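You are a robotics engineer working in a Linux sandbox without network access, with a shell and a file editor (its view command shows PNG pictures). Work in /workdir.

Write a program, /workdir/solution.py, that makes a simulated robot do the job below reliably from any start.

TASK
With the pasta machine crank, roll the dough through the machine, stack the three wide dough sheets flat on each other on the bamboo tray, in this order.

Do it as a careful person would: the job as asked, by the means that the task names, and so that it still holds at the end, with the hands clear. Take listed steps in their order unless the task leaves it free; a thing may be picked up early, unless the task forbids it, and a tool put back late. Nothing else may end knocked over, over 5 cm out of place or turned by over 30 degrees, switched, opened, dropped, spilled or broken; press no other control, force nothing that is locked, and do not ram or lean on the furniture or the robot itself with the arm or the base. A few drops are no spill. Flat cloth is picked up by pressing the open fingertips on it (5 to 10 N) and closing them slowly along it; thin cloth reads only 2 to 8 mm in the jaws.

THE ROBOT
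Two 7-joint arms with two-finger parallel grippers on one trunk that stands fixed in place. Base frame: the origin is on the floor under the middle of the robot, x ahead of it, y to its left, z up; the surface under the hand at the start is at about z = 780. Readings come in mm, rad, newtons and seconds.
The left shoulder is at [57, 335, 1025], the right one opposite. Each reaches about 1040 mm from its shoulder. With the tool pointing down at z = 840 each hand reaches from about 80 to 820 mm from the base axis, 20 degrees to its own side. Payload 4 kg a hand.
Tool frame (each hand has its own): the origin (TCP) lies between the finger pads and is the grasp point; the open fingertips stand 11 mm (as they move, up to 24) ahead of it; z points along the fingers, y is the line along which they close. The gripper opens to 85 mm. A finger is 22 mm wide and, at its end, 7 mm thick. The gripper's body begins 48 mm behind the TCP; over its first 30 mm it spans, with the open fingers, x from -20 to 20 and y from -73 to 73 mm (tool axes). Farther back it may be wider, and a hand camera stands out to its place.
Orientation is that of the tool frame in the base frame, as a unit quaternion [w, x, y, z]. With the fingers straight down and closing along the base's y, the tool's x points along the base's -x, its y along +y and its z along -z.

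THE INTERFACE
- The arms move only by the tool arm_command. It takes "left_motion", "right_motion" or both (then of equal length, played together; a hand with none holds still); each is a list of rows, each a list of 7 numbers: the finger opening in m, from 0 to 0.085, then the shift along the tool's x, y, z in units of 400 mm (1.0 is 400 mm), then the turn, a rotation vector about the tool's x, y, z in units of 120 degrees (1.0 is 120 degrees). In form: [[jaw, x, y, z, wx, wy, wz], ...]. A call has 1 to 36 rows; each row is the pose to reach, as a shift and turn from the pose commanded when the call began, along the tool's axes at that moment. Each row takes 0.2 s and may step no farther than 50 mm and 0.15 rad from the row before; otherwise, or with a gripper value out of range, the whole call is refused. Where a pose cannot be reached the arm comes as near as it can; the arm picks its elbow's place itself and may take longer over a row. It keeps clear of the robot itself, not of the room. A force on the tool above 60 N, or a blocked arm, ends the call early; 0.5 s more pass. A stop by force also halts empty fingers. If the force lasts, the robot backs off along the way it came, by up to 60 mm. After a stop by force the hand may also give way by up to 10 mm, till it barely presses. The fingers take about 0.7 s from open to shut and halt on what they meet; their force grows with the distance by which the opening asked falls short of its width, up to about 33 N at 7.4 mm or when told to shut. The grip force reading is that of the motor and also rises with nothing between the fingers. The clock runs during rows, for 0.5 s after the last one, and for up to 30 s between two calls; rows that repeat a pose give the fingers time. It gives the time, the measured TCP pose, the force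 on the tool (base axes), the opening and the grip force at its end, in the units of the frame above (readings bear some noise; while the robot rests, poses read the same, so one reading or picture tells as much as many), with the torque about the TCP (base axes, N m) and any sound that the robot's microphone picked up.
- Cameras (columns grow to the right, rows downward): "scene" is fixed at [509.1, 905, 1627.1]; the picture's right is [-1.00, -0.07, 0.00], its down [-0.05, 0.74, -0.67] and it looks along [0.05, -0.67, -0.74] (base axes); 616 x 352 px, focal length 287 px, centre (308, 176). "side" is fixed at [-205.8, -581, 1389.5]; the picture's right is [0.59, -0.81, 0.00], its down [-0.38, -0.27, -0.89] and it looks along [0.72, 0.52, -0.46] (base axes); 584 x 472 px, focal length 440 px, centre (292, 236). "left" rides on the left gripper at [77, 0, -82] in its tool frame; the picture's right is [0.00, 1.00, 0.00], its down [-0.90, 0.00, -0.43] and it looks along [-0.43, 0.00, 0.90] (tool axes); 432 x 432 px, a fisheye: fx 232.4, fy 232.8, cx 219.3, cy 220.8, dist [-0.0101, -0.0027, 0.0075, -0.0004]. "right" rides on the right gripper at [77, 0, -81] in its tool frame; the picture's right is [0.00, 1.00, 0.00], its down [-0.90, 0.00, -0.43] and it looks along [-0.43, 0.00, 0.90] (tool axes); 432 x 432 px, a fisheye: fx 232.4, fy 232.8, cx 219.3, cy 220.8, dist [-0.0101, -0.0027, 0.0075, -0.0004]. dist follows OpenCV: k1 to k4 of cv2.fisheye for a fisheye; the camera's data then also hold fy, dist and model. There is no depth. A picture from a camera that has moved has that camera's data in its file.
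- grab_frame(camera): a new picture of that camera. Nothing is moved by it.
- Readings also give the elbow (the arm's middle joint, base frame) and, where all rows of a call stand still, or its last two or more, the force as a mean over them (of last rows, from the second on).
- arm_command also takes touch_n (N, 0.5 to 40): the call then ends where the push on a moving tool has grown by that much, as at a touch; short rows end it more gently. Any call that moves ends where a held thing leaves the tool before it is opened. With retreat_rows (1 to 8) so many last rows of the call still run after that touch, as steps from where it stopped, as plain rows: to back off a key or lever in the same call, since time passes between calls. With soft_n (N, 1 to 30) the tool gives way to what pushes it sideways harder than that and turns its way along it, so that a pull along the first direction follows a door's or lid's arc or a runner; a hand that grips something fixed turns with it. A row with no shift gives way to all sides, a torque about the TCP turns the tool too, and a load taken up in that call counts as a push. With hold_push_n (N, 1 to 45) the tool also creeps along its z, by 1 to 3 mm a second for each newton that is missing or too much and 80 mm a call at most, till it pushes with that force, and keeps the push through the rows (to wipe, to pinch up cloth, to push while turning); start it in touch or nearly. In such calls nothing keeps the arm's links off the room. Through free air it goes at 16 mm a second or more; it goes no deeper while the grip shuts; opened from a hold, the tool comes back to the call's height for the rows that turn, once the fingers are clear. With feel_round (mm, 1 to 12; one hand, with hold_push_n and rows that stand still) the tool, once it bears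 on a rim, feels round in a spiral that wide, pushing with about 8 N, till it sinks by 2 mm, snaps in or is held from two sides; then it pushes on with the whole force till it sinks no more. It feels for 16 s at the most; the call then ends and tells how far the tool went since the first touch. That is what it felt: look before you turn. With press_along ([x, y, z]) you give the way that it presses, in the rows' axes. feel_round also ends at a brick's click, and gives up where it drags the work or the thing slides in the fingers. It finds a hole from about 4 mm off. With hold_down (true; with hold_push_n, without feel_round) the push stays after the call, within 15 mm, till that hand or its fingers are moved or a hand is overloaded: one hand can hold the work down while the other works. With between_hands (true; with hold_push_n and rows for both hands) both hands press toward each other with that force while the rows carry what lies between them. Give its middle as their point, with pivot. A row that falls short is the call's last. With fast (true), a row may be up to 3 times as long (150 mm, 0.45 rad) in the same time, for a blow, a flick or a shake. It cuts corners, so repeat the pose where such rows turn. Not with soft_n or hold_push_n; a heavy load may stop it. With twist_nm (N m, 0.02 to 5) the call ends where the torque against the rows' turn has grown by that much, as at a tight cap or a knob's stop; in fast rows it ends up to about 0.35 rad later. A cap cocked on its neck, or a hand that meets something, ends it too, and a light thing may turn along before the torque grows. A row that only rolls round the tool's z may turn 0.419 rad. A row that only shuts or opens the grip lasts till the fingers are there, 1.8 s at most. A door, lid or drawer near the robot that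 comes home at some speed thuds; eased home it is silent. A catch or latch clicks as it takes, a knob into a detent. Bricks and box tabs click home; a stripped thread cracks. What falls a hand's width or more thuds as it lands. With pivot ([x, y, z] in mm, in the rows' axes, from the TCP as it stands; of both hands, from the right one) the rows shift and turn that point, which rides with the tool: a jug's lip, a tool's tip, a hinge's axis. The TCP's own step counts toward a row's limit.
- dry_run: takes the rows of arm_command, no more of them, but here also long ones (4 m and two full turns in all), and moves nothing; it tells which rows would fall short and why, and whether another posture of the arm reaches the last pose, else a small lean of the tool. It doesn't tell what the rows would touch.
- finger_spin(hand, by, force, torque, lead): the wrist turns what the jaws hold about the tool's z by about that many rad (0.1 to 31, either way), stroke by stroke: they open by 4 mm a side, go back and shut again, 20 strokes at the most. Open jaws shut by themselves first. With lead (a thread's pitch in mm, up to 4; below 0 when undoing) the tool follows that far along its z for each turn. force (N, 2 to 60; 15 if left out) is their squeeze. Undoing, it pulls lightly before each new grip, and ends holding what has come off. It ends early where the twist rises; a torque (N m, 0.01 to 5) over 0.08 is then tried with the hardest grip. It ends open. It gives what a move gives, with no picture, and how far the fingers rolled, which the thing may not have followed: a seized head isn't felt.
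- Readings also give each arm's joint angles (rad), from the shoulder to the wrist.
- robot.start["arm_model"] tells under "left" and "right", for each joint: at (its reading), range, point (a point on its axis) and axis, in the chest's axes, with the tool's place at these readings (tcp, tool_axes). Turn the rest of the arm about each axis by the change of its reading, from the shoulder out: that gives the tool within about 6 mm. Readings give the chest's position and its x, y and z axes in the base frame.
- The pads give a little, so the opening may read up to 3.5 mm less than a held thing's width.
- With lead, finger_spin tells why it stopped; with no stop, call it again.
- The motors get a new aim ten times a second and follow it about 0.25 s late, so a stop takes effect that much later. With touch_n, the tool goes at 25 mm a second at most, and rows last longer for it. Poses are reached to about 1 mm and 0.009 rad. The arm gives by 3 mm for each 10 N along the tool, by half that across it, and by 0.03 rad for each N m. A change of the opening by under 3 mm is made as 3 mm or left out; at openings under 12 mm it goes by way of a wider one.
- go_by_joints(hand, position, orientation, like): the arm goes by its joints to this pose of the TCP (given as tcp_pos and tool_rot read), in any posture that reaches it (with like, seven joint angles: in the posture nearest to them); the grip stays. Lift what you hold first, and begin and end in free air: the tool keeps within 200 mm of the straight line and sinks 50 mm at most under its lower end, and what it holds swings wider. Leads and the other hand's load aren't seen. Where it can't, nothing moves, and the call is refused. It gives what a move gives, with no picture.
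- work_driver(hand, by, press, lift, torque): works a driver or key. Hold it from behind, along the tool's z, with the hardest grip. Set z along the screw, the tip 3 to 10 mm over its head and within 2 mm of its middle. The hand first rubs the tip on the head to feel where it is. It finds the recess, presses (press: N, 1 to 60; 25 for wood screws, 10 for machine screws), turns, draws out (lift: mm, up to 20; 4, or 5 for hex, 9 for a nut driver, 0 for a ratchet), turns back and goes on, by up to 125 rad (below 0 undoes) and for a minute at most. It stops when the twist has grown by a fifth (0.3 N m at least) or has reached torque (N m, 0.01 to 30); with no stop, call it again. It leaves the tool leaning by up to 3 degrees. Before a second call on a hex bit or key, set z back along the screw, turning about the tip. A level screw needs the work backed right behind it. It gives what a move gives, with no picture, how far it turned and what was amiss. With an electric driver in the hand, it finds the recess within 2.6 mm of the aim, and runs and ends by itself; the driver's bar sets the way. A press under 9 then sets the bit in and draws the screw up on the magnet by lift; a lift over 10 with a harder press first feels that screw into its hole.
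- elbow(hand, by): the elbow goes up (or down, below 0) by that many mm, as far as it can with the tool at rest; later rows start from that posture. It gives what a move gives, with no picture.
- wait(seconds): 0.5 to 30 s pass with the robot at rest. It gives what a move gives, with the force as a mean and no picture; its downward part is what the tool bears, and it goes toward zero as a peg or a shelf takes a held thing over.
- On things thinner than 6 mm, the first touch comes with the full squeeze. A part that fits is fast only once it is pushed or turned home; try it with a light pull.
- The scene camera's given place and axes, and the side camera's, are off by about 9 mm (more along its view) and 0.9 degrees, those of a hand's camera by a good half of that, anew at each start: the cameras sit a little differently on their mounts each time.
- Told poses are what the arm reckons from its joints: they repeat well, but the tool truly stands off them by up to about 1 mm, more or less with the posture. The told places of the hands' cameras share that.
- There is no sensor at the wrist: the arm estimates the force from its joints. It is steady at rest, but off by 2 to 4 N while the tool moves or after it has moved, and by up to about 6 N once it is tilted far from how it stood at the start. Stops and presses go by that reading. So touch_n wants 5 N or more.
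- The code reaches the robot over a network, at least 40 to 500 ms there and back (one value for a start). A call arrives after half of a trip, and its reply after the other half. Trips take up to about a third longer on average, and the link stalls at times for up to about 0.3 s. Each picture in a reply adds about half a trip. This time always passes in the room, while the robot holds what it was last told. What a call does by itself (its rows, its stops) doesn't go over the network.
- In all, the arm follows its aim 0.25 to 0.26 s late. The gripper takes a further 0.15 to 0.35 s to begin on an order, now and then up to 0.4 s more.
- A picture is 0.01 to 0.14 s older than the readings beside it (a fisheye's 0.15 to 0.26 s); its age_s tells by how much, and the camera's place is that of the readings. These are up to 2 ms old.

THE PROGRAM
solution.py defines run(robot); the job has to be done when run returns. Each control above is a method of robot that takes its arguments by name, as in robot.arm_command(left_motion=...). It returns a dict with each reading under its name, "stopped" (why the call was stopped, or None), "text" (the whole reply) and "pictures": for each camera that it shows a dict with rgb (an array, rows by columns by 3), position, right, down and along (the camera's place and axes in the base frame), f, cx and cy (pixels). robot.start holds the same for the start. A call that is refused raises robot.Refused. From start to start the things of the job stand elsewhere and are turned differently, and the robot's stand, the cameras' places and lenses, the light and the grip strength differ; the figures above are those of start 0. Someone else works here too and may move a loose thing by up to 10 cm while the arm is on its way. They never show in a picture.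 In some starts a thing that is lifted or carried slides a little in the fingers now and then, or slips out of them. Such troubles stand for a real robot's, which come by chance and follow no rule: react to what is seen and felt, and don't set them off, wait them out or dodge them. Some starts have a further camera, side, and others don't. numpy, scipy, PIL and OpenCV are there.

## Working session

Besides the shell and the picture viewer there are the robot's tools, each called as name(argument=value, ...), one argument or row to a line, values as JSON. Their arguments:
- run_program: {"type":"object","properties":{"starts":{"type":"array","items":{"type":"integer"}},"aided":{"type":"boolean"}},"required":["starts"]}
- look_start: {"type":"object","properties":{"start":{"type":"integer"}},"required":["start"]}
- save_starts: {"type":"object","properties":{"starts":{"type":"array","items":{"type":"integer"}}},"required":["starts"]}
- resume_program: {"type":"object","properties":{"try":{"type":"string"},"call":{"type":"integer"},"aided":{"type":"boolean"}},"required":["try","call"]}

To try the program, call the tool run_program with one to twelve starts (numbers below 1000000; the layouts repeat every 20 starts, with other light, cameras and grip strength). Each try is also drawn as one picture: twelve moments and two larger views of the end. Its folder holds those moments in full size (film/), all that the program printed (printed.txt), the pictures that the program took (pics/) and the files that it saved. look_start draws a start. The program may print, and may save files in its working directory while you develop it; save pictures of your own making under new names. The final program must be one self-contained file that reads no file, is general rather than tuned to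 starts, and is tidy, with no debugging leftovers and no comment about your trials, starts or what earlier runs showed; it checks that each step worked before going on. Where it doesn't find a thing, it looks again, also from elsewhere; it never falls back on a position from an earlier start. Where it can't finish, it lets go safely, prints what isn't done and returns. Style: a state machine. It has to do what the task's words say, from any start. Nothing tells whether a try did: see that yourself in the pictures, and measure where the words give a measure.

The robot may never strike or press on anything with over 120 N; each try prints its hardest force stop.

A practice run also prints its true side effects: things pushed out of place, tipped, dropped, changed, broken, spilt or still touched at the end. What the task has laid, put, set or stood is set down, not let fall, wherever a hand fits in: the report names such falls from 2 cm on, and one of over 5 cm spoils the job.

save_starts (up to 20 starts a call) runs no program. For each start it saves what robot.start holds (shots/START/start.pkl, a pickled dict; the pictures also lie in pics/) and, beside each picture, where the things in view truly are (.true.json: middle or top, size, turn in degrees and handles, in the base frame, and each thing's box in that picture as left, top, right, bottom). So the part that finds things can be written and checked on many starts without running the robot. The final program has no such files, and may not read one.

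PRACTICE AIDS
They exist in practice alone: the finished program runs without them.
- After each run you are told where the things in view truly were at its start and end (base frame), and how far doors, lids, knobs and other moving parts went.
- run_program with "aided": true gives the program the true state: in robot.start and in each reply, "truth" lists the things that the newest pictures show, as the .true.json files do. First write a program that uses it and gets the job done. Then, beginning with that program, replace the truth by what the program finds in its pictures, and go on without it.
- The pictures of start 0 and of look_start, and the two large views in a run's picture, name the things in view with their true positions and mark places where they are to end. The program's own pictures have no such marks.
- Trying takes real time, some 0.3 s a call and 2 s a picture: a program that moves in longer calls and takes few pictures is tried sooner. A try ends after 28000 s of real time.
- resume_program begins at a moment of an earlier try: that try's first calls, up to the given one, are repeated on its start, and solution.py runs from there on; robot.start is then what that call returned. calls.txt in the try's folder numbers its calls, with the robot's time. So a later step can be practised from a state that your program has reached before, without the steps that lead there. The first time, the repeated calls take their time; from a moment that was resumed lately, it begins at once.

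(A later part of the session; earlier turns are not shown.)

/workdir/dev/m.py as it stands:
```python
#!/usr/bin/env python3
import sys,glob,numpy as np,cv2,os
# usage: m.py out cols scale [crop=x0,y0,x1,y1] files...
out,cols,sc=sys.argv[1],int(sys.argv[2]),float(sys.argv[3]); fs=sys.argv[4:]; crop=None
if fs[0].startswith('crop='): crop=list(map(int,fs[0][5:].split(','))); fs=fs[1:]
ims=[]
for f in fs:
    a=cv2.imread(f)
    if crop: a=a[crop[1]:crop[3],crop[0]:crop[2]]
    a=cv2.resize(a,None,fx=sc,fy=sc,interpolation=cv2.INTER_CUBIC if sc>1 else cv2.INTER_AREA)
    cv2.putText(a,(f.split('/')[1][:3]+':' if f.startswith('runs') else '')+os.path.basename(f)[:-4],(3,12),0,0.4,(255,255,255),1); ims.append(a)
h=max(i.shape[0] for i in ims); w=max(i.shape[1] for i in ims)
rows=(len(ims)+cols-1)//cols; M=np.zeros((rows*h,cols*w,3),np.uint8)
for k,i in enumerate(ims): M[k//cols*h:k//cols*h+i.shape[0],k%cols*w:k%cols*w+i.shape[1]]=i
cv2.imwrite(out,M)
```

View /workdir/dev/a.png

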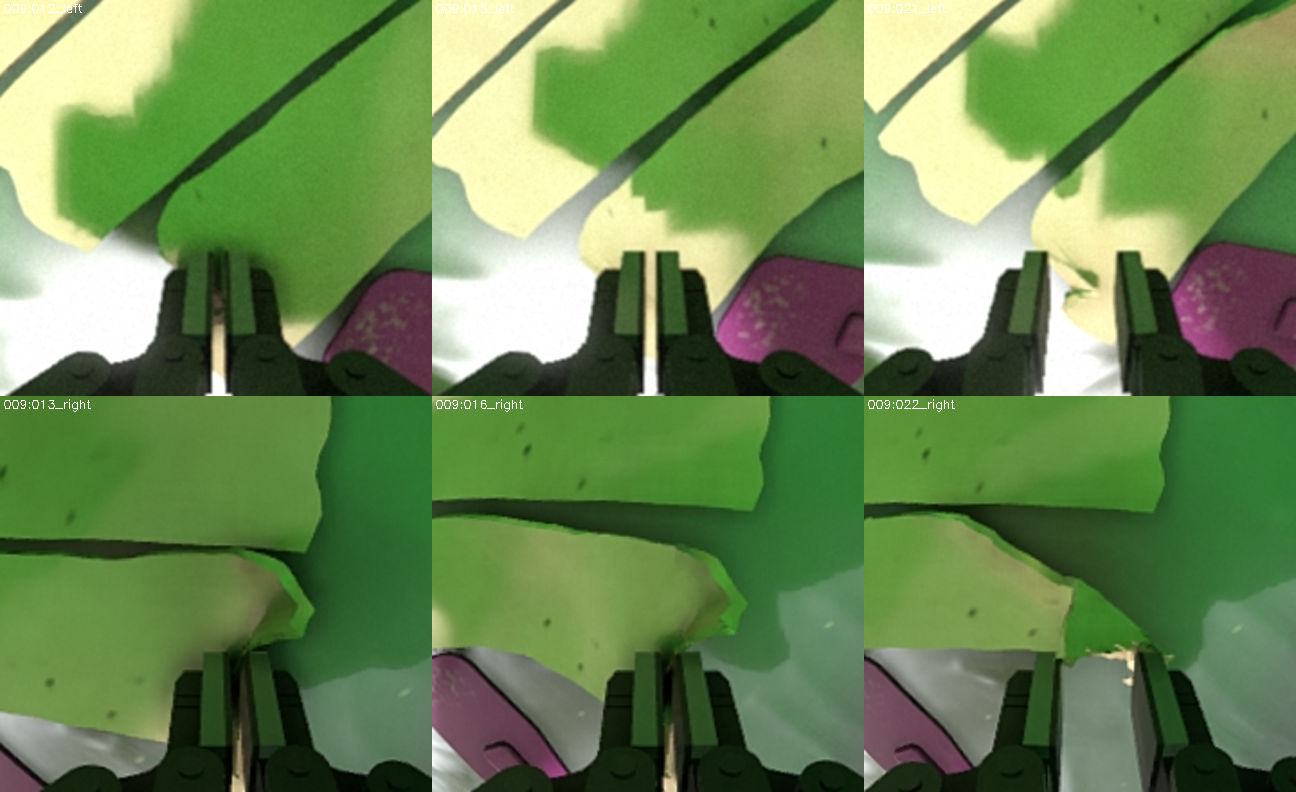

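```bash
cd /workdir; ls; ls runs; cat dev/lib.py
```

```text
dev
pics
runs
shots
solution.py
start0
002_start5
003_start14
004_start14
004_start5
005_start1
005_start5
006_start1
007_start16
007_start18
007_start2
008_start1
008_start14
008_start16
008_start2
009_start2
import numpy as np, cv2, json, pickle, time
from scipy.spatial.transform import Rotation as Rot, Slerp
np.set_printoptions(precision=1, suppress=True, linewidth=200)
DOWN = np.diag([-1.0, 1.0, -1.0])
X, Y, Z = np.eye(3)
def rot(axis, deg):
    axis = np.asarray(axis, float)
    return Rot.from_rotvec(axis / np.linalg.norm(axis) * np.radians(deg)).as_matrix()
def unit(v):
    v = np.asarray(v, float); return v / np.linalg.norm(v)
T0=time.time()
class Bot:
    def __init__(s, robot):
        s.r = robot; s.last = robot.start; s.cmd = {}; s.jaw = {}
        for h in ('left', 'right'):
            s.sync(h); s.jaw[h] = min(85, s.last[h + '_grip_width'])
            if s.last[h + '_grasp_force'] > 10: s.jaw[h] = 0
        s.truth = robot.start.get('truth')
    def pose(s, h):
        w, x, y, z = s.last[h + '_tool_rot']
        return np.array(s.last[h + '_tcp_pos'], float), Rot.from_quat([x, y, z, w]).as_matrix()
    def sync(s, h): s.cmd[h] = s.pose(h)
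    def take(s, r):
        if 'time' in r and 'left_tcp_pos' in r: s.last = r
        if r.get('truth'): s.truth = r['truth']
        return r
    def rows(s, h, poses):
        p0, R0 = s.cmd[h]
        return [[float(j) / 1000, *map(float, R0.T @ (p - p0) / 400), *map(float, Rot.from_matrix(R0.T @ R).as_rotvec() / np.radians(120))] for p, R, j in poses]
    def play(s, paths, **kw):
        n = max(len(v) for v in paths.values())
        paths = {h: v + [v[-1]] * (n - len(v)) for h, v in paths.items()}
        for i in range(0, n, 36):
            r = s.take(s.r.arm_command(**{h + '_motion': s.rows(h, v[i:i + 36]) for h, v in paths.items()}, **kw))
            for h, v in paths.items():
                p, R, j = v[i:i + 36][-1]; s.cmd[h] = (p, R); s.jaw[h] = j
                if r['stopped'] or 'soft_n' in kw or 'hold_push_n' in kw or np.linalg.norm(s.pose(h)[0]-p)>12: s.sync(h)
            if r['stopped']: break
        return r
    def line(s, h, p=None, R=None, jaw=None, step=35, turn=0.12, start=None, n=1):
        p0, R0, j0 = start or (*s.cmd[h], s.jaw[h])
        p = p0 if p is None else np.asarray(p, float); R = R0 if R is None else R; jaw = j0 if jaw is None else jaw
        rv = Rot.from_matrix(R0.T @ R).as_rotvec()
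        n = max(n, int(np.ceil(np.linalg.norm(p - p0) / step)), int(np.ceil(np.linalg.norm(rv) / turn)))
        return [(p0 + (p - p0) * k / n, R0 @ Rot.from_rotvec(rv * k / n).as_matrix(), j0 + (jaw - j0) * k / n) for k in range(1, n + 1)]
    def move(s, h, p=None, R=None, jaw=None, step=35, turn=0.12, n=1, hold=0, **kw):
        path = s.line(h, p, R, jaw, step, turn, n=n)
        return s.play({h: path + [path[-1]] * hold}, **kw)
    def show(s, h, tag=''):
        l = s.last; p, R = s.pose(h)
        print(f"[{tag}] wall={time.time()-T0:.0f} t={l['time']} p={p} dp={p - s.cmd[h][0]} F={l[h + '_wrist_force']} w={l[h + '_grip_width']} g={l[h + '_grasp_force']}", '|'.join(x for x in l['text'].split('\n') if not x.startswith(('time', 'left_', 'right_', 'chest', 'pictures', 'truth', 'right joints', 'left joints')))[:150], flush=True)
    def grab(s, cam):
        r = s.take(s.r.grab_frame(camera=cam)); return r['pictures'][cam]
    def things(s, name): return [t for t in (s.truth if isinstance(s.truth, list) else s.truth['things']) if t['name'] == name]
    def tell(s, *names):
        for n in names:
            for t in s.things(n): print('    ', {k: v for k, v in t.items() if k not in ('box', 'shut_open', 'moves')})
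from scipy.optimize import least_squares
class Kin:
    def __init__(s, start, h):
        m = start['arm_model'][h]; A = np.array(start['chest axes']).T; o = np.array(start['chest position'])
        s.at = np.array(m['at']); s.lo, s.hi = np.array(m['range']).T
        s.pts = np.array(m['point']) @ A.T + o; s.ax = np.array([unit(a) for a in m['axis']]) @ A.T
        s.tcp = A @ m['tcp'] + o; s.R = Rot.from_matrix(A @ np.array(m['tool_axes']).T).as_matrix()
    def fk(s, q):
        Rs = Rot.from_rotvec(s.ax * (q - s.at)[:, None]).as_matrix(); R = np.eye(3); t = np.zeros(3); J = []
        for Ri, p in zip(Rs, s.pts):
            J.append(R @ p + t); t = t + R @ (p - Ri @ p); R = R @ Ri
        return R @ s.tcp + t, R @ s.R, np.array(J)
    def ik(s, p, R, q0, elbow_y=None):
        def res(q):
            pp, RR, J = s.fk(q)
            return np.r_[pp - p, 300 * Rot.from_matrix(RR @ R.T).as_rotvec(), 0.3 * (q - q0), 0 if elbow_y is None else 0.03 * (J[3, 1] - elbow_y)]
        r = least_squares(res, np.clip(q0, s.lo + .11, s.hi - .11), bounds=(s.lo + .1, s.hi - .1))
        return r.x, np.linalg.norm(r.fun[:6])
def quat(R):
    x, y, z, w = Rot.from_matrix(R).as_quat(); return [float(w), float(x), float(y), float(z)]
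def joints_to(b, h, p, R, like):
    r = b.take(b.r.go_by_joints(hand=h, position=list(map(float, p)), orientation=quat(R), like=list(map(float, like))))
    b.cmd[h] = (np.array(p, float), R); b.show(h, 'joints'); print(r[h + '_joint angles'], r[h + '_elbow'])

OUT = rot(Z, 180) @ DOWN
def sheet(b, near):
    ts = b.things('dough sheet')
    if not ts: print('    none'); return None
    t = min(ts, key=lambda t: min(np.linalg.norm(np.array(c) - near) for c in t['corners']) + 0.5 * np.linalg.norm(np.array(t['centre']) - near))
    print('      c', np.array(t['centre'], int).tolist(), np.array(t['corners'], int).tolist(), 'top', t['top_z']); return t
LAYOUTS = [[332.0, 547.3, 1102.3], [446.8, 108.1, 1048.5], [447.0, 107.6, 1077.4], [417.8, 191.6, 1125.4], [435.6, 148.2, 1108.3], [452.8, 79.7, 1111.8], [512.7, 180.2, 1041.9], [441.1, 130.2, 1121.1], [434.4, 150.8, 1115.9], [425.7, 174.0, 1110.3], [420.8, 185.3, 1120.7], [430.0, 162.1, 1056.8], [439.3, 135.8, 1077.2], [443.9, 118.1, 1067.3], [440.4, 131.4, 1102.1], [498.9, 215.2, 1027.2], [444.0, 120.1, 1108.6], [445.1, 115.3, 1115.0], [449.3, 97.1, 1033.8], [441.4, 129.9, 1087.8]]
def layout(robot): return int(np.argmin(np.linalg.norm(np.array(LAYOUTS) - robot.start['left_tcp_pos'], axis=1)))
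SH = {'left': np.array([60, 330, 1025.]), 'right': np.array([60, -330, 1025.])}
def ahead(w): return np.sqrt(57.5 ** 2 - (37 - (85 - w) / 2) ** 2) - 33
def orient(h, tip, out, lean=0.0, skew=1.0, reach=722, cam=1):
    """tool axes at tip: least radial tilt that reaches; closing axis near `out` (outer finger lower by lean)"""
    rad = unit((tip - SH[h]) * [1, 1, 0])
    for a in np.arange(0, 70, 0.5):
        z = np.sin(np.radians(a)) * rad - np.cos(np.radians(a)) * Z
        t = np.cross(Z, rad); t = t * np.sign(t @ out)
        o = unit(out + (t - out) * skew * min(1, a / 8))
        y = unit(o - Z * (o @ z) / z[2])
        L = rot(np.cross(Z, o), lean); y, z = L @ y, L @ z
        if np.linalg.norm(tip - 334 * z - SH[h]) <= reach: break
    s = 1 if cam * np.cross(y, z)[0] > 0 else -1
    return np.column_stack([np.cross(s * y, z), s * y, z]), y
def lowest(R, y, w):
    """offset of the outer finger's lowest corner from the TCP"""
    return min((R[:, 2] * ahead(w) + R[:, 0] * sx + y * (w / 2 + t) for sx in (-11, 11) for t in (0, 7)), key=lambda v: v[2])
def ends(t):
    c = np.array(t['corners']); c = c[np.argsort(c[:, 1])]
    return {'right': c[:2].mean(0), 'left': c[2:].mean(0)}
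def ready(b, h, p, R, model=None):
    k = Kin(model or b.r.start, h); d = np.array(p) - SH[h]; az = np.arctan2(d[1], d[0]) * k.ax[0, 2]
    q, e = k.ik(np.array(p, float), R, np.array([az, .5, 0, 1.3, 0, 1.3, 0])); joints_to(b, h, p, R, q)
```

```bash
cd /workdir; cat dev/e3.py; echo -------; cat dev/e6.py; echo ------; cat dev/tail.py; echo -----; cat dev/p.sh; nproc; free -g
```

```text
OUT = rot(Z, 180) @ DOWN
def crank(robot):
    b = Bot(robot); h = 'right'; k = Kin(robot.start, h)
    c = b.things('pasta machine crank')[0]
    ax = unit([1, -0.0524, 0]); H = np.array(c['handles'][0]); P = np.array(c['pivot'])
    C = P + ax * ((H - P) @ ax)
    R = rot(Z, -3) @ DOWN
    p = H + [30, 0, 200]
    q, e = k.ik(p, R, np.array([0.393, 0.487, 1.119, 1.389, -0.435, 1.527, -2.447]), C[1] + 330); print(q, e)
    joints_to(b, h, p, R, q)
    R0 = rot(ax, -18) @ R
    b.move(h, H - R0[:, 2] * 70, R0, 50)
    b.move(h, H, R0, 34, step=15); b.show(h, 'at')
    S = 30
    for q in range(22):
        path = [(*b.cmd[h], 12)]
        path += [(C + rot(ax, q * S + a) @ (H - C), rot(ax, a) @ R0, 12) for a in np.linspace(0, S, 6)[1:]]
        r = b.play({h: path}); b.show(h, f'q{q}'); print(r[h + '_joint angles'], r[h + '_elbow'])
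        if r['stopped']: break
        st = (*b.cmd[h], 34)
        b.play({h: [st] + b.line(h, R=R0, start=st, turn=0.14)})
        if q % 3 == 2: b.grab('side'); b.tell('pasta machine crank', 'flattened dough piece')
    b.move(h, jaw=50); b.move(h, b.cmd[h][0] - R0[:, 2] * 60); b.move(h, [*b.cmd[h][0][:2], 1030], R)
    b.move(h, C + [190, 0, 150], R, 85); b.grab(h)
    b.move(h, C + [230, 200, 100], R); b.move(h, C + [230, 200, -20], R); b.grab(h); b.tell('flattened dough piece')
def pinch(robot):
    b = Bot(robot); h = 'right'
    b.move('left', [450, 400, 1100])
    b.move(h, [550, -200, 1050], rot(Z, -90) @ DOWN); b.move(h, R=OUT)
    for i, (p, R, w) in enumerate((([676, -194, 0], OUT, 24), ([743, -196, 0], OUT, 16), ([798, -182, 0], rot(Y, -9) @ OUT, 24))):
        p = np.array(p, float); p[2] = 782; z = R[:, 2]
        b.move(h, p - z * 36 + [0, 0, 100], R, w); b.move(h, p - z * 36, R, w)
        b.move(h, p - z * 12, R, touch_n=5, step=2); b.show(h, 'touch')
        b.move(h, jaw=0, n=6, hold=2, hold_push_n=7); b.show(h, 'pinch'); b.grab(h); b.tell('dough sheet')
        g = b.cmd[h][0]
        b.move(h, g + [0, -5, 25], step=8); b.sync(h)
        b.move(h, g + [0, -60, 120], step=15); b.move(h, g + [0, -140, 220], step=15); b.show(h, 'lift'); b.grab(h); b.grab('side'); b.tell('dough sheet')
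        x = 260 + 85 * (2 - i)
        b.move(h, [x, -170, 1025], OUT, step=20); b.show(h, 'carried')
        b.move(h, [x, -170, 975], step=10); b.grab('side'); b.tell('dough sheet')
        b.move(h, [x, -130, 945], step=10); b.move(h, [x, -20, 835], step=10); b.move(h, [x, -5, 808], step=10); b.grab(h)
        b.move(h, jaw=20); b.move(h, b.cmd[h][0] + [0, 0, 40]); b.move(h, [x, -80, 850], jaw=85); b.grab(h); b.tell('dough sheet')
        b.move(h, b.cmd[h][0] + [0, -80, 100])
def run(robot):
    (crank if robot.start['right_tcp_pos'][1] < -350 else pinch)(robot)
-------
VAR = {16: dict(w=40, depth=16, gap=4, lean=0, skew=1, press=5),
       2: dict(w=36, depth=20, gap=4, lean=4, skew=1, press=0),
       14: dict(w=26, depth=15, gap=3.5, lean=4, skew=1, press=0),
       1: dict(w=40, depth=22, gap=4, lean=12, skew=0, press=0)}
def run_(robot):
    b = Bot(robot); v = VAR[layout(robot)]; print(v)
    sheets = sorted(b.things('dough sheet'), key=lambda t: t['centre'][0])
    HS = ('left', 'right'); outs = {'left': Y, 'right': -Y}
    ready(b, 'left', [520, 150, 1030], rot(Z, -30) @ OUT); ready(b, 'right', [560, -330, 1030], OUT)
    for t in sheets:
        E = ends(t); plan = {}; w = v['w']
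        for h in HS:
            e = E[h] * [1, 1, 0] + [0, 0, 780.5]; o = outs[h]
            R, y = orient(h, e - o * v['depth'], o, v['lean'] if (h == 'right' or v['skew']) else 0, v['skew'] if h == 'left' else 0)
            k = np.clip(-R[2, 0] / 0.3, -1, 1) * 8
            def tcp(pad, w, R=R, y=y, k=k):
                p = pad - R[:, 2] * ahead(w) - y * w / 2 - R[:, 0] * k; p[2] = pad[2] - lowest(R, y, w)[2]; return p
            yh = unit(y * [1, 1, 0]); fin = e - o * (v['depth'] - 2); ini = fin + yh * (v['depth'] - 2 + 5 + 9 * abs(yh[0])) / (yh @ o)
            plan[h] = (R, tcp, ini, fin); print(h, 'z', R[:, 2].round(2).tolist(), 'y', y.round(2).tolist(), ini, fin)
        b.play({h: b.line(h, P[1](P[2], w) + [-20, 0, 110 if t is sheets[0] else 40], P[0], w, turn=.14) for h, P in plan.items()})
        b.play({h: b.line(h, P[1](P[2], w) + [0, 0, 9], P[0], w, step=20) for h, P in plan.items()})
        paths = {}
        for h, (R, tcp, ini, fin) in plan.items():
            b.show(h, 'above')
            p = tcp(ini, w); b.move(h, p - [0, 0, 8], touch_n=5, step=1.5); dz = b.pose(h)[0][2] - p[2]; print('   touch dz', round(dz, 1), b.last[h + '_wrist_force'], bool(b.last['stopped']))
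            b.cmd[h] = (p + Z * dz, R)
            n = int((w - v['gap']) / 3.2)
            paths[h] = [(tcp(ini + (fin - ini) * u, w + (v['gap'] - w) * u) + Z * (dz + (0 if v['press'] else 2 * max(0, u - .6) / .4)), R, w + (v['gap'] - w) * u) for u in np.r_[np.linspace(0, 1, n + 1)[1:], 1]]
        if v['press']:
            for h in HS: b.play({h: paths[h]}, hold_push_n=v['press'], press_along=list(map(float, -plan[h][0][2])))
        else: b.play(paths)
        for h in HS: b.show(h, 'pinch'); b.grab(h)
        c = np.array(t['centre']); sheet(b, c)
        g = {h: paths[h][-1][0] for h in HS}
        b.play({h: b.line(h, g[h] + Z * 75 - outs[h] * 18, step=12) for h in HS})
        for h in HS: b.show(h, 'lift'); b.grab(h)
        sheet(b, c + [0, 0, 50])
        b.play({h: b.line(h, g[h] + Z * 3, step=12) for h in HS})
        b.play({h: b.line(h, jaw=20) for h in HS})
        b.play({h: b.line(h, g[h] + Z * 40, step=12) for h in HS})
        for h in HS: b.show(h, 'free'); b.grab(h)
        if sheet(b, c)['top_z'] > 812: print('STUCK'); return
------
def run(robot):
    import traceback
    try: run_(robot)
    except Exception: tb = traceback.format_exc(); print(tb); print(' ' * 2500); print(tb[-300:])
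    else: print(' ' * 2500)
-----
#!/bin/bash
grep -v "^ *$" runs/$1/printed.txt | sed 's/  */ /g; s/\[ /[/g; s/, /,/g' | cut -c1-${2:-200}
2
               total        used        free      shared  buff/cache   available
Mem:               3           0           3           0           0           3
Swap:              0           0           0
```

```bash
cd /workdir; python3 dev/m.py pics/s0.png 2 1.4 start0/pics/000_scene.png start0/pics/000_right.png start0/pics/000_side.png start0/pics/000_left.png; cat start0/pics/000_right.json | head -30; python3 -c "
import json
t=json.load(open('shots/0/pics/000_scene.true.json'))
for x in (t if isinstance(t,list) else t['things']): print({k:v for k,v in x.items() if k!='box'})
" | cut -c1-420
```

```text
{"position": [330.2, -213.3, 1173.2], "right": [0.0014, 1.0, -0.0006], "down": [0.9019, -0.0011, 0.432], "along": [0.432, -0.0012, -0.9019], "f": 232.4, "cx": 219.3, "cy": 220.8, "fy": 232.8, "dist": [-0.0101, -0.0027, 0.0075, -0.0004], "model": "fisheye", "age_s": 0.168}{'name': 'pasta machine crank', 'centre': [503.0, -495.0, 871.0], 'handles': [[343.0, -431.0, 848.0]], 'moves': 'turns', 'axis': [1.0, -0.05, 0.0], 'pivot': [567.0, -519.0, 880.0], 'now': -0.0, 'shut_open': [0.0, 360.0]}
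{'name': 'flattened dough piece', 'centre': [532.0, -547.0, 901.0], 'corners': [[567.0, -531.0, 885.0], [498.0, -528.0, 889.0], [495.0, -563.0, 909.0], [564.0, -567.0, 911.0]], 'top_z': 916.0}
{'name': 'dough sheet', 'centre': [804.0, -276.0, 782.0], 'corners': [[832.0, -367.0, 782.0], [824.0, -171.0, 782.0], [779.0, -185.0, 781.0], [774.0, -359.0, 782.0]], 'top_z': 783.0}
{'name': 'dough sheet', 'centre': [740.0, -286.0, 782.0], 'corners': [[766.0, -372.0, 781.0], [767.0, -182.0, 781.0], [723.0, -180.0, 781.0], [708.0, -372.0, 781.0]], 'top_z': 783.0}
{'name': 'dough sheet', 'centre': [676.0, -285.0, 782.0], 'corners': [[703.0, -182.0, 781.0], [649.0, -191.0, 781.0], [636.0, -373.0, 782.0], [702.0, -380.0, 781.0]], 'top_z': 783.0}
{'name': 'bamboo tray', 'centre': [718.0, 457.0, 796.0], 'size': [420.0, 490.0, 32.0], 'yaw': -88.0, 'tilt': 0, 'foot_top_z': [780.0, 812.0]}
{'name': 'purple spatula', 'centre': [522.0, -296.0, 784.0], 'size': [266.0, 60.0, 8.0], 'yaw': -151.0, 'tilt': 0, 'foot_top_z': [780.0, 788.0]}
{'name': 'plain roller', 'centre': [566.0, -548.0, 880.0], 'moves': 'turns', 'axis': [-1.0, 0.05, 0.0], 'pivot': [566.0, -548.0, 880.0], 'now': -0.0, 'shut_open': [0.0, 360.0]}
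{'name': 'floury dough bowl', 'centre': [608.0, 58.0, 827.0], 'size': [252.0, 248.0, 94.0], 'yaw': -90.0, 'tilt': 0, 'foot_top_z': [780.0, 875.0]}
{'name': 'dough lump', 'centre': [616.0, 74.0, 827.0], 'corners': [[698.0, 72.0, 829.0], [602.0, 155.0, 822.0], [543.0, 51.0, 809.0], [634.0, -14.0, 820.0]], 'top_z': 893.0}
```

View /workdir/pics/s0.png

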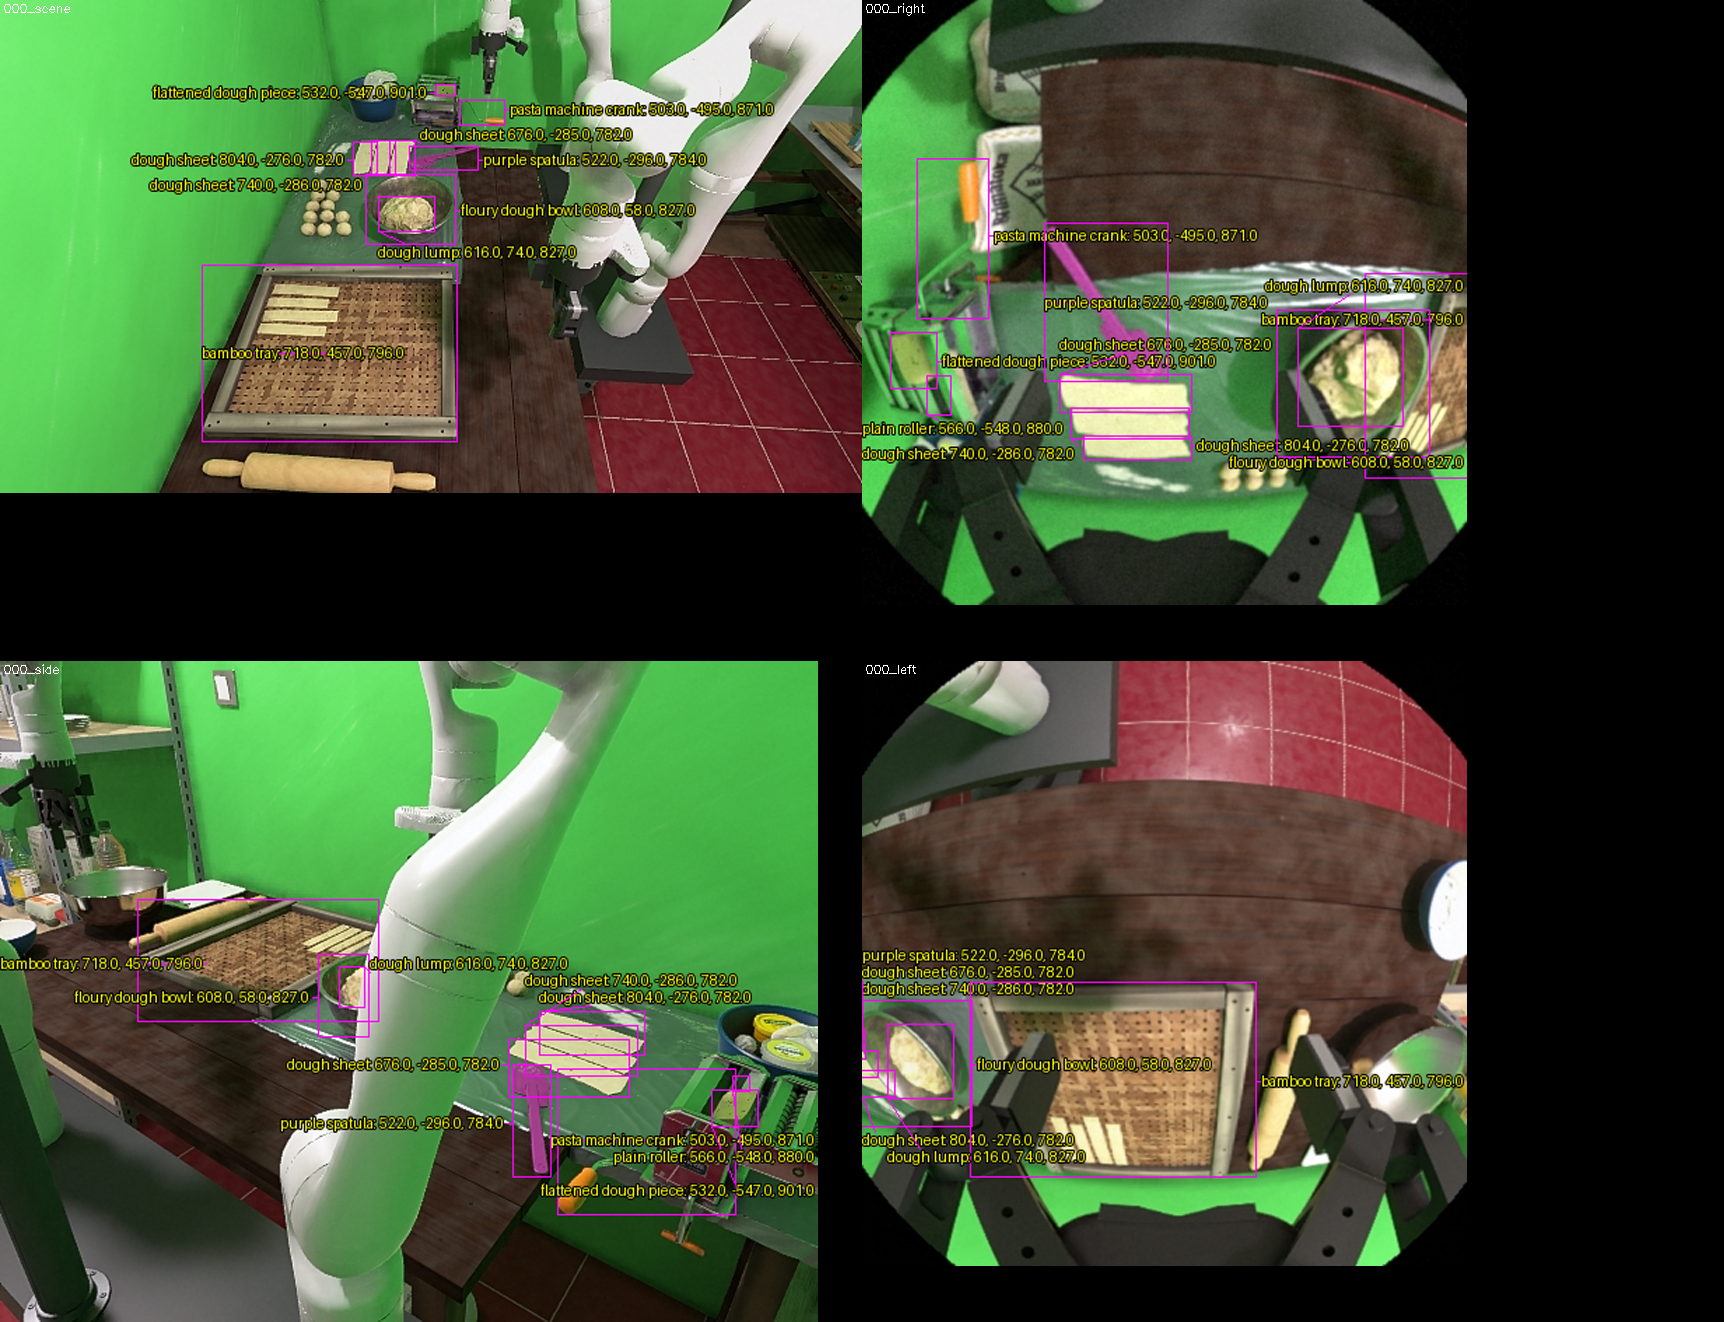

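```bash
cd /workdir; ls dev; for r in 003_start14 004_start14 ; do echo == $r; dev/p.sh $r 230 | head -40; done
```

```text
a.png
b.png
c.png
d.png
e1.py
e2.py
e3.py
e4.py
e5.py
e6.py
k1.py
lib.py
m.py
m_right.png
m_scene.png
mont.py
mont2.py
p.sh
summ.py
tail.py
v.py
z.py
== 003_start14
<class 'list'> ['stopped','text','time','left_tcp_pos','left_tool_rot','left_wrist_force','left_moment','left_grip_width','left_grasp_force','left_joint angles','left_elbow','right_tcp_pos','right_tool_rot','right_wrist_force','ri
[above] t=2.7 p=[530.7 -507.6 1029.8] dp=[0.7 -0.5 -0.2] dR=[0.5 0.1 0. ] F=[-0.4,1.5,0.4] M=[-0.36,0.03,0.05] w=85.2 g=0.0 stop=None right joints allow a turn about the tool's z of: [6.283,-0.349]
time: 2.7
left_tcp_pos: [440.4,131.5,1102.2]
left_tool_rot: [0.0,0.0,1.0,0.0]
left_wrist_force: [-0.1,0.0,-0.1]
left_moment: [0.01,-0.04,0.05]
left_grip_width: 85.2
left_grasp_force: 0.2
left_joint angles: [0.138,0.316,-0.492,1.339,0.148,1.522,2.525]
left_elbow: [187.9,319.0,1425.9]
right_tcp_pos: [530.7,-507.6,1029.8]
right_tool_rot: [-0.001,0.026,1.0,0.004]
right_wrist_force: [-0.4,1.5,0.4]
right_moment: [-0.36,0.03,0.05]
right_grip_width: 85.2
right_grasp_force: 0.0
right_joint angles: [-0.887,0.679,-1.028,1.251,0.56,1.508,3.023]
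right_elbow: [218.1,-536.7,1356.1]
right joints allow a turn about the tool's z of: [6.283,-0.349]
chest position: [0.0,0.1,1024.9]
chest axes: [[1.0,0.0,0.0],[0.0,1.0,0.0],[0.0,0.0,1.0]] []
['stopped','text','taken','truth','pictures'] taken 1.732248306274414
[at] t=9.9 p=[344.2 -430.9 848. ] dp=[0.2 0.1 0. ] dR=[0.1 0.2 0. ] F=[0.9,0.5,1.0] M=[-0.16,0.21,0.26] w=50.4 g=0.1 stop=None right joints allow a turn about the tool's z of: [6.283,-1.222]
[grip] t=12.1 p=[344.1 -431.1 848. ] dp=[0.1 -0.1 0. ] dR=[0. 0.1 -0.1] F=[0.7,-0.4,0.5] M=[-0.15,0.22,0.22] w=22.1 g=43.3 stop=None right joints allow a turn about the tool's z of: [6.283,-1.222]
[q0] t=15.6 p=[342.1 -467.2 962.6] dp=[0.4 7.9 6.4] dR=[1.4 0.2 0. ] F=[-2.4,17.2,14.1] M=[0.33,0.48,-0.02] w=22.1 g=42.7 stop=None right joints allow a turn about the tool's z of: [6.283,-0.873]
 {'name': 'pasta machine crank','centre': [503.0,-505.0,900.0],'handles': [[342.0,-467.0,952.0]],'axis': [1.0,-0.05,0.0],'pivot': [567.0,-519.0,880.0],'now': 83.8}
 {'name': 'flattened dough piece','centre': [533.0,-534.0,893.0],'corners': [[570.0,-530.0,892.0],[495.0,-526.0,891.0],[496.0,-539.0,909.0],[569.0,-542.0,906.0]],'top_z': 919.0}
[q1] t=19.0 p=[336.1 -580.2 917. ] dp=[0.1 3. 5. ] dR=[0.5 -0. -0.1] F=[1.6,8.0,4.2] M=[0.24,0.49,0.0] w=21.6 g=42.3 stop=None right joints allow a turn about the tool's z of: [6.283,-0.524]|the right upper arm leant on something,
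 {'name': 'pasta machine crank','centre': [501.0,-535.0,891.0],'handles': [[336.0,-580.0,919.0]],'axis': [1.0,-0.05,0.0],'pivot': [567.0,-519.0,880.0],'now': 174.7}
 {'name': 'flattened dough piece','centre': [533.0,-532.0,877.0],'corners': [[570.0,-530.0,890.0],[495.0,-526.0,890.0],[497.0,-534.0,895.0],[571.0,-538.0,846.0]],'top_z': 909.0}
[q2] t=21.8 p=[335.7 -586.5 903.3] dp=[0. 0. 0.] dR=[0. 0. 0.] F=[15.4,10.8,-7.1] M=[-0.34,0.68,0.41] w=21.6 g=42.8 stop=stopped in row 3 (right hand): the arm was blocked (upper arm on something outside); the commanded pose is no
 {'name': 'pasta machine crank','centre': [501.0,-537.0,887.0],'handles': [[335.0,-586.0,905.0]],'axis': [1.0,-0.05,0.0],'pivot': [567.0,-519.0,880.0],'now': 185.4}
 {'name': 'flattened dough piece','centre': [533.0,-532.0,875.0],'corners': [[572.0,-532.0,870.0],[495.0,-527.0,889.0],[496.0,-534.0,899.0],[569.0,-539.0,895.0]],'top_z': 908.0}
 {'name': 'flattened dough piece','centre': [533.0,-532.0,875.0],'corners': [[572.0,-532.0,870.0],[495.0,-527.0,889.0],[496.0,-534.0,899.0],[569.0,-539.0,895.0]],'top_z': 908.0}
== 004_start14
[touch] t=8.3 p=[676.7 -200.2 803.2] dp=[0. 0. 0.] dR=[0. 0. 0.] F=[0.4,0.1,3.0] M=[-0.05,0.14,0.23] w=50.4 g=0.4 stop=stopped in row 16 (right hand): the force on the tool changed by as much as was asked; the commanded pose now l
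[pinch] t=18.2 p=[676.9 -200.9 805.1] dp=[0. 0. 0.] dR=[0. 0. 0.] F=[0.8,-0.5,7.1] M=[-0.21,0.25,0.01] w=1.9 g=9.1 stop=None right joints allow a turn about the tool's z of: [6.283,-0.524]
 {'name': 'dough sheet','centre': [804.0,-276.0,782.0],'corners': [[832.0,-367.0,782.0],[824.0,-170.0,782.0],[779.0,-185.0,781.0],[775.0,-359.0,782.0]],'top_z': 783.0}
 {'name': 'dough sheet','centre': [740.0,-285.0,782.0],'corners': [[766.0,-372.0,781.0],[768.0,-182.0,781.0],[724.0,-179.0,781.0],[708.0,-371.0,781.0]],'top_z': 783.0}
 {'name': 'dough sheet','centre': [676.0,-281.0,782.0],'corners': [[710.0,-191.0,783.0],[641.0,-193.0,782.0],[636.0,-373.0,782.0],[702.0,-380.0,781.0]],'top_z': 794.0}
[lift] t=21.1 p=[675.6 -200.3 830.8] dp=[-1.3 0.6 -4.3] dR=[0.1 0.3 -0. ] F=[0.9,0.5,0.0] M=[-0.04,0.4,0.01] w=1.9 g=8.9 stop=None right joints allow a turn about the tool's z of: [6.283,-0.524]
 {'name': 'dough sheet','centre': [804.0,-276.0,782.0],'corners': [[832.0,-367.0,782.0],[824.0,-170.0,782.0],[779.0,-185.0,781.0],[775.0,-359.0,782.0]],'top_z': 783.0}
 {'name': 'dough sheet','centre': [740.0,-285.0,782.0],'corners': [[766.0,-372.0,781.0],[768.0,-182.0,781.0],[724.0,-179.0,781.0],[708.0,-371.0,781.0]],'top_z': 783.0}
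 {'name': 'dough sheet','centre': [675.0,-281.0,789.0],'corners': [[702.0,-380.0,781.0],[709.0,-190.0,809.0],[640.0,-193.0,805.0],[636.0,-373.0,782.0]],'top_z': 820.0}
 {'name': 'dough sheet','centre': [804.0,-276.0,782.0],'corners': [[832.0,-367.0,782.0],[824.0,-170.0,782.0],[779.0,-185.0,781.0],[775.0,-359.0,782.0]],'top_z': 783.0}
 {'name': 'dough sheet','centre': [740.0,-285.0,782.0],'corners': [[766.0,-372.0,781.0],[768.0,-182.0,781.0],[724.0,-180.0,781.0],[708.0,-371.0,781.0]],'top_z': 783.0}
 {'name': 'dough sheet','centre': [675.0,-285.0,782.0],'corners': [[702.0,-380.0,781.0],[709.0,-196.0,787.0],[636.0,-204.0,784.0],[636.0,-373.0,782.0]],'top_z': 796.0}
Traceback (most recent call last):
 File "solution.py",line 112,in run
 (crank if robot.start['right_tcp_pos'][1] < -350 else pinch)(robot)
 ~~~~~~~~~~~~~~~~~~~~~~~~~~~~~~~~~~~~~~~~~~~~~~~~~~~~~~~~~~~~^^^^^^^
 File "solution.py",line 106,in pinch
 b.move(h,p - z * 10,R,touch_n=5,step=3); b.show(h,'touch')
 ~~~~~~^^^^^^^^^^^^^^^^^^^^^^^^^^^^^^^^^^^^^
 File "solution.py",line 47,in move
 return s.play({h: path + [path[-1]] * hold},**kw)
 ~~~~~~^^^^^^^^^^^^^^^^^^^^^^^^^^^^^^^^^^^^^
 File "solution.py",line 33,in play
 r = s.take(s.r.arm_command(**{h + '_motion': s.rows(h,v[i:i + 36]) for h,v in paths.items()},**kw))
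 ~~~~~~~~~~~~~~~^^^^^^^^^^^^^^^^^^^^^^^^^^^^^^^^^^^^^^^^^^^^^^^^^^^^^^^^^^^^^^^^^^^^^^^^^^^
Refused: row 1 steps farther than a row can; nothing moved
```

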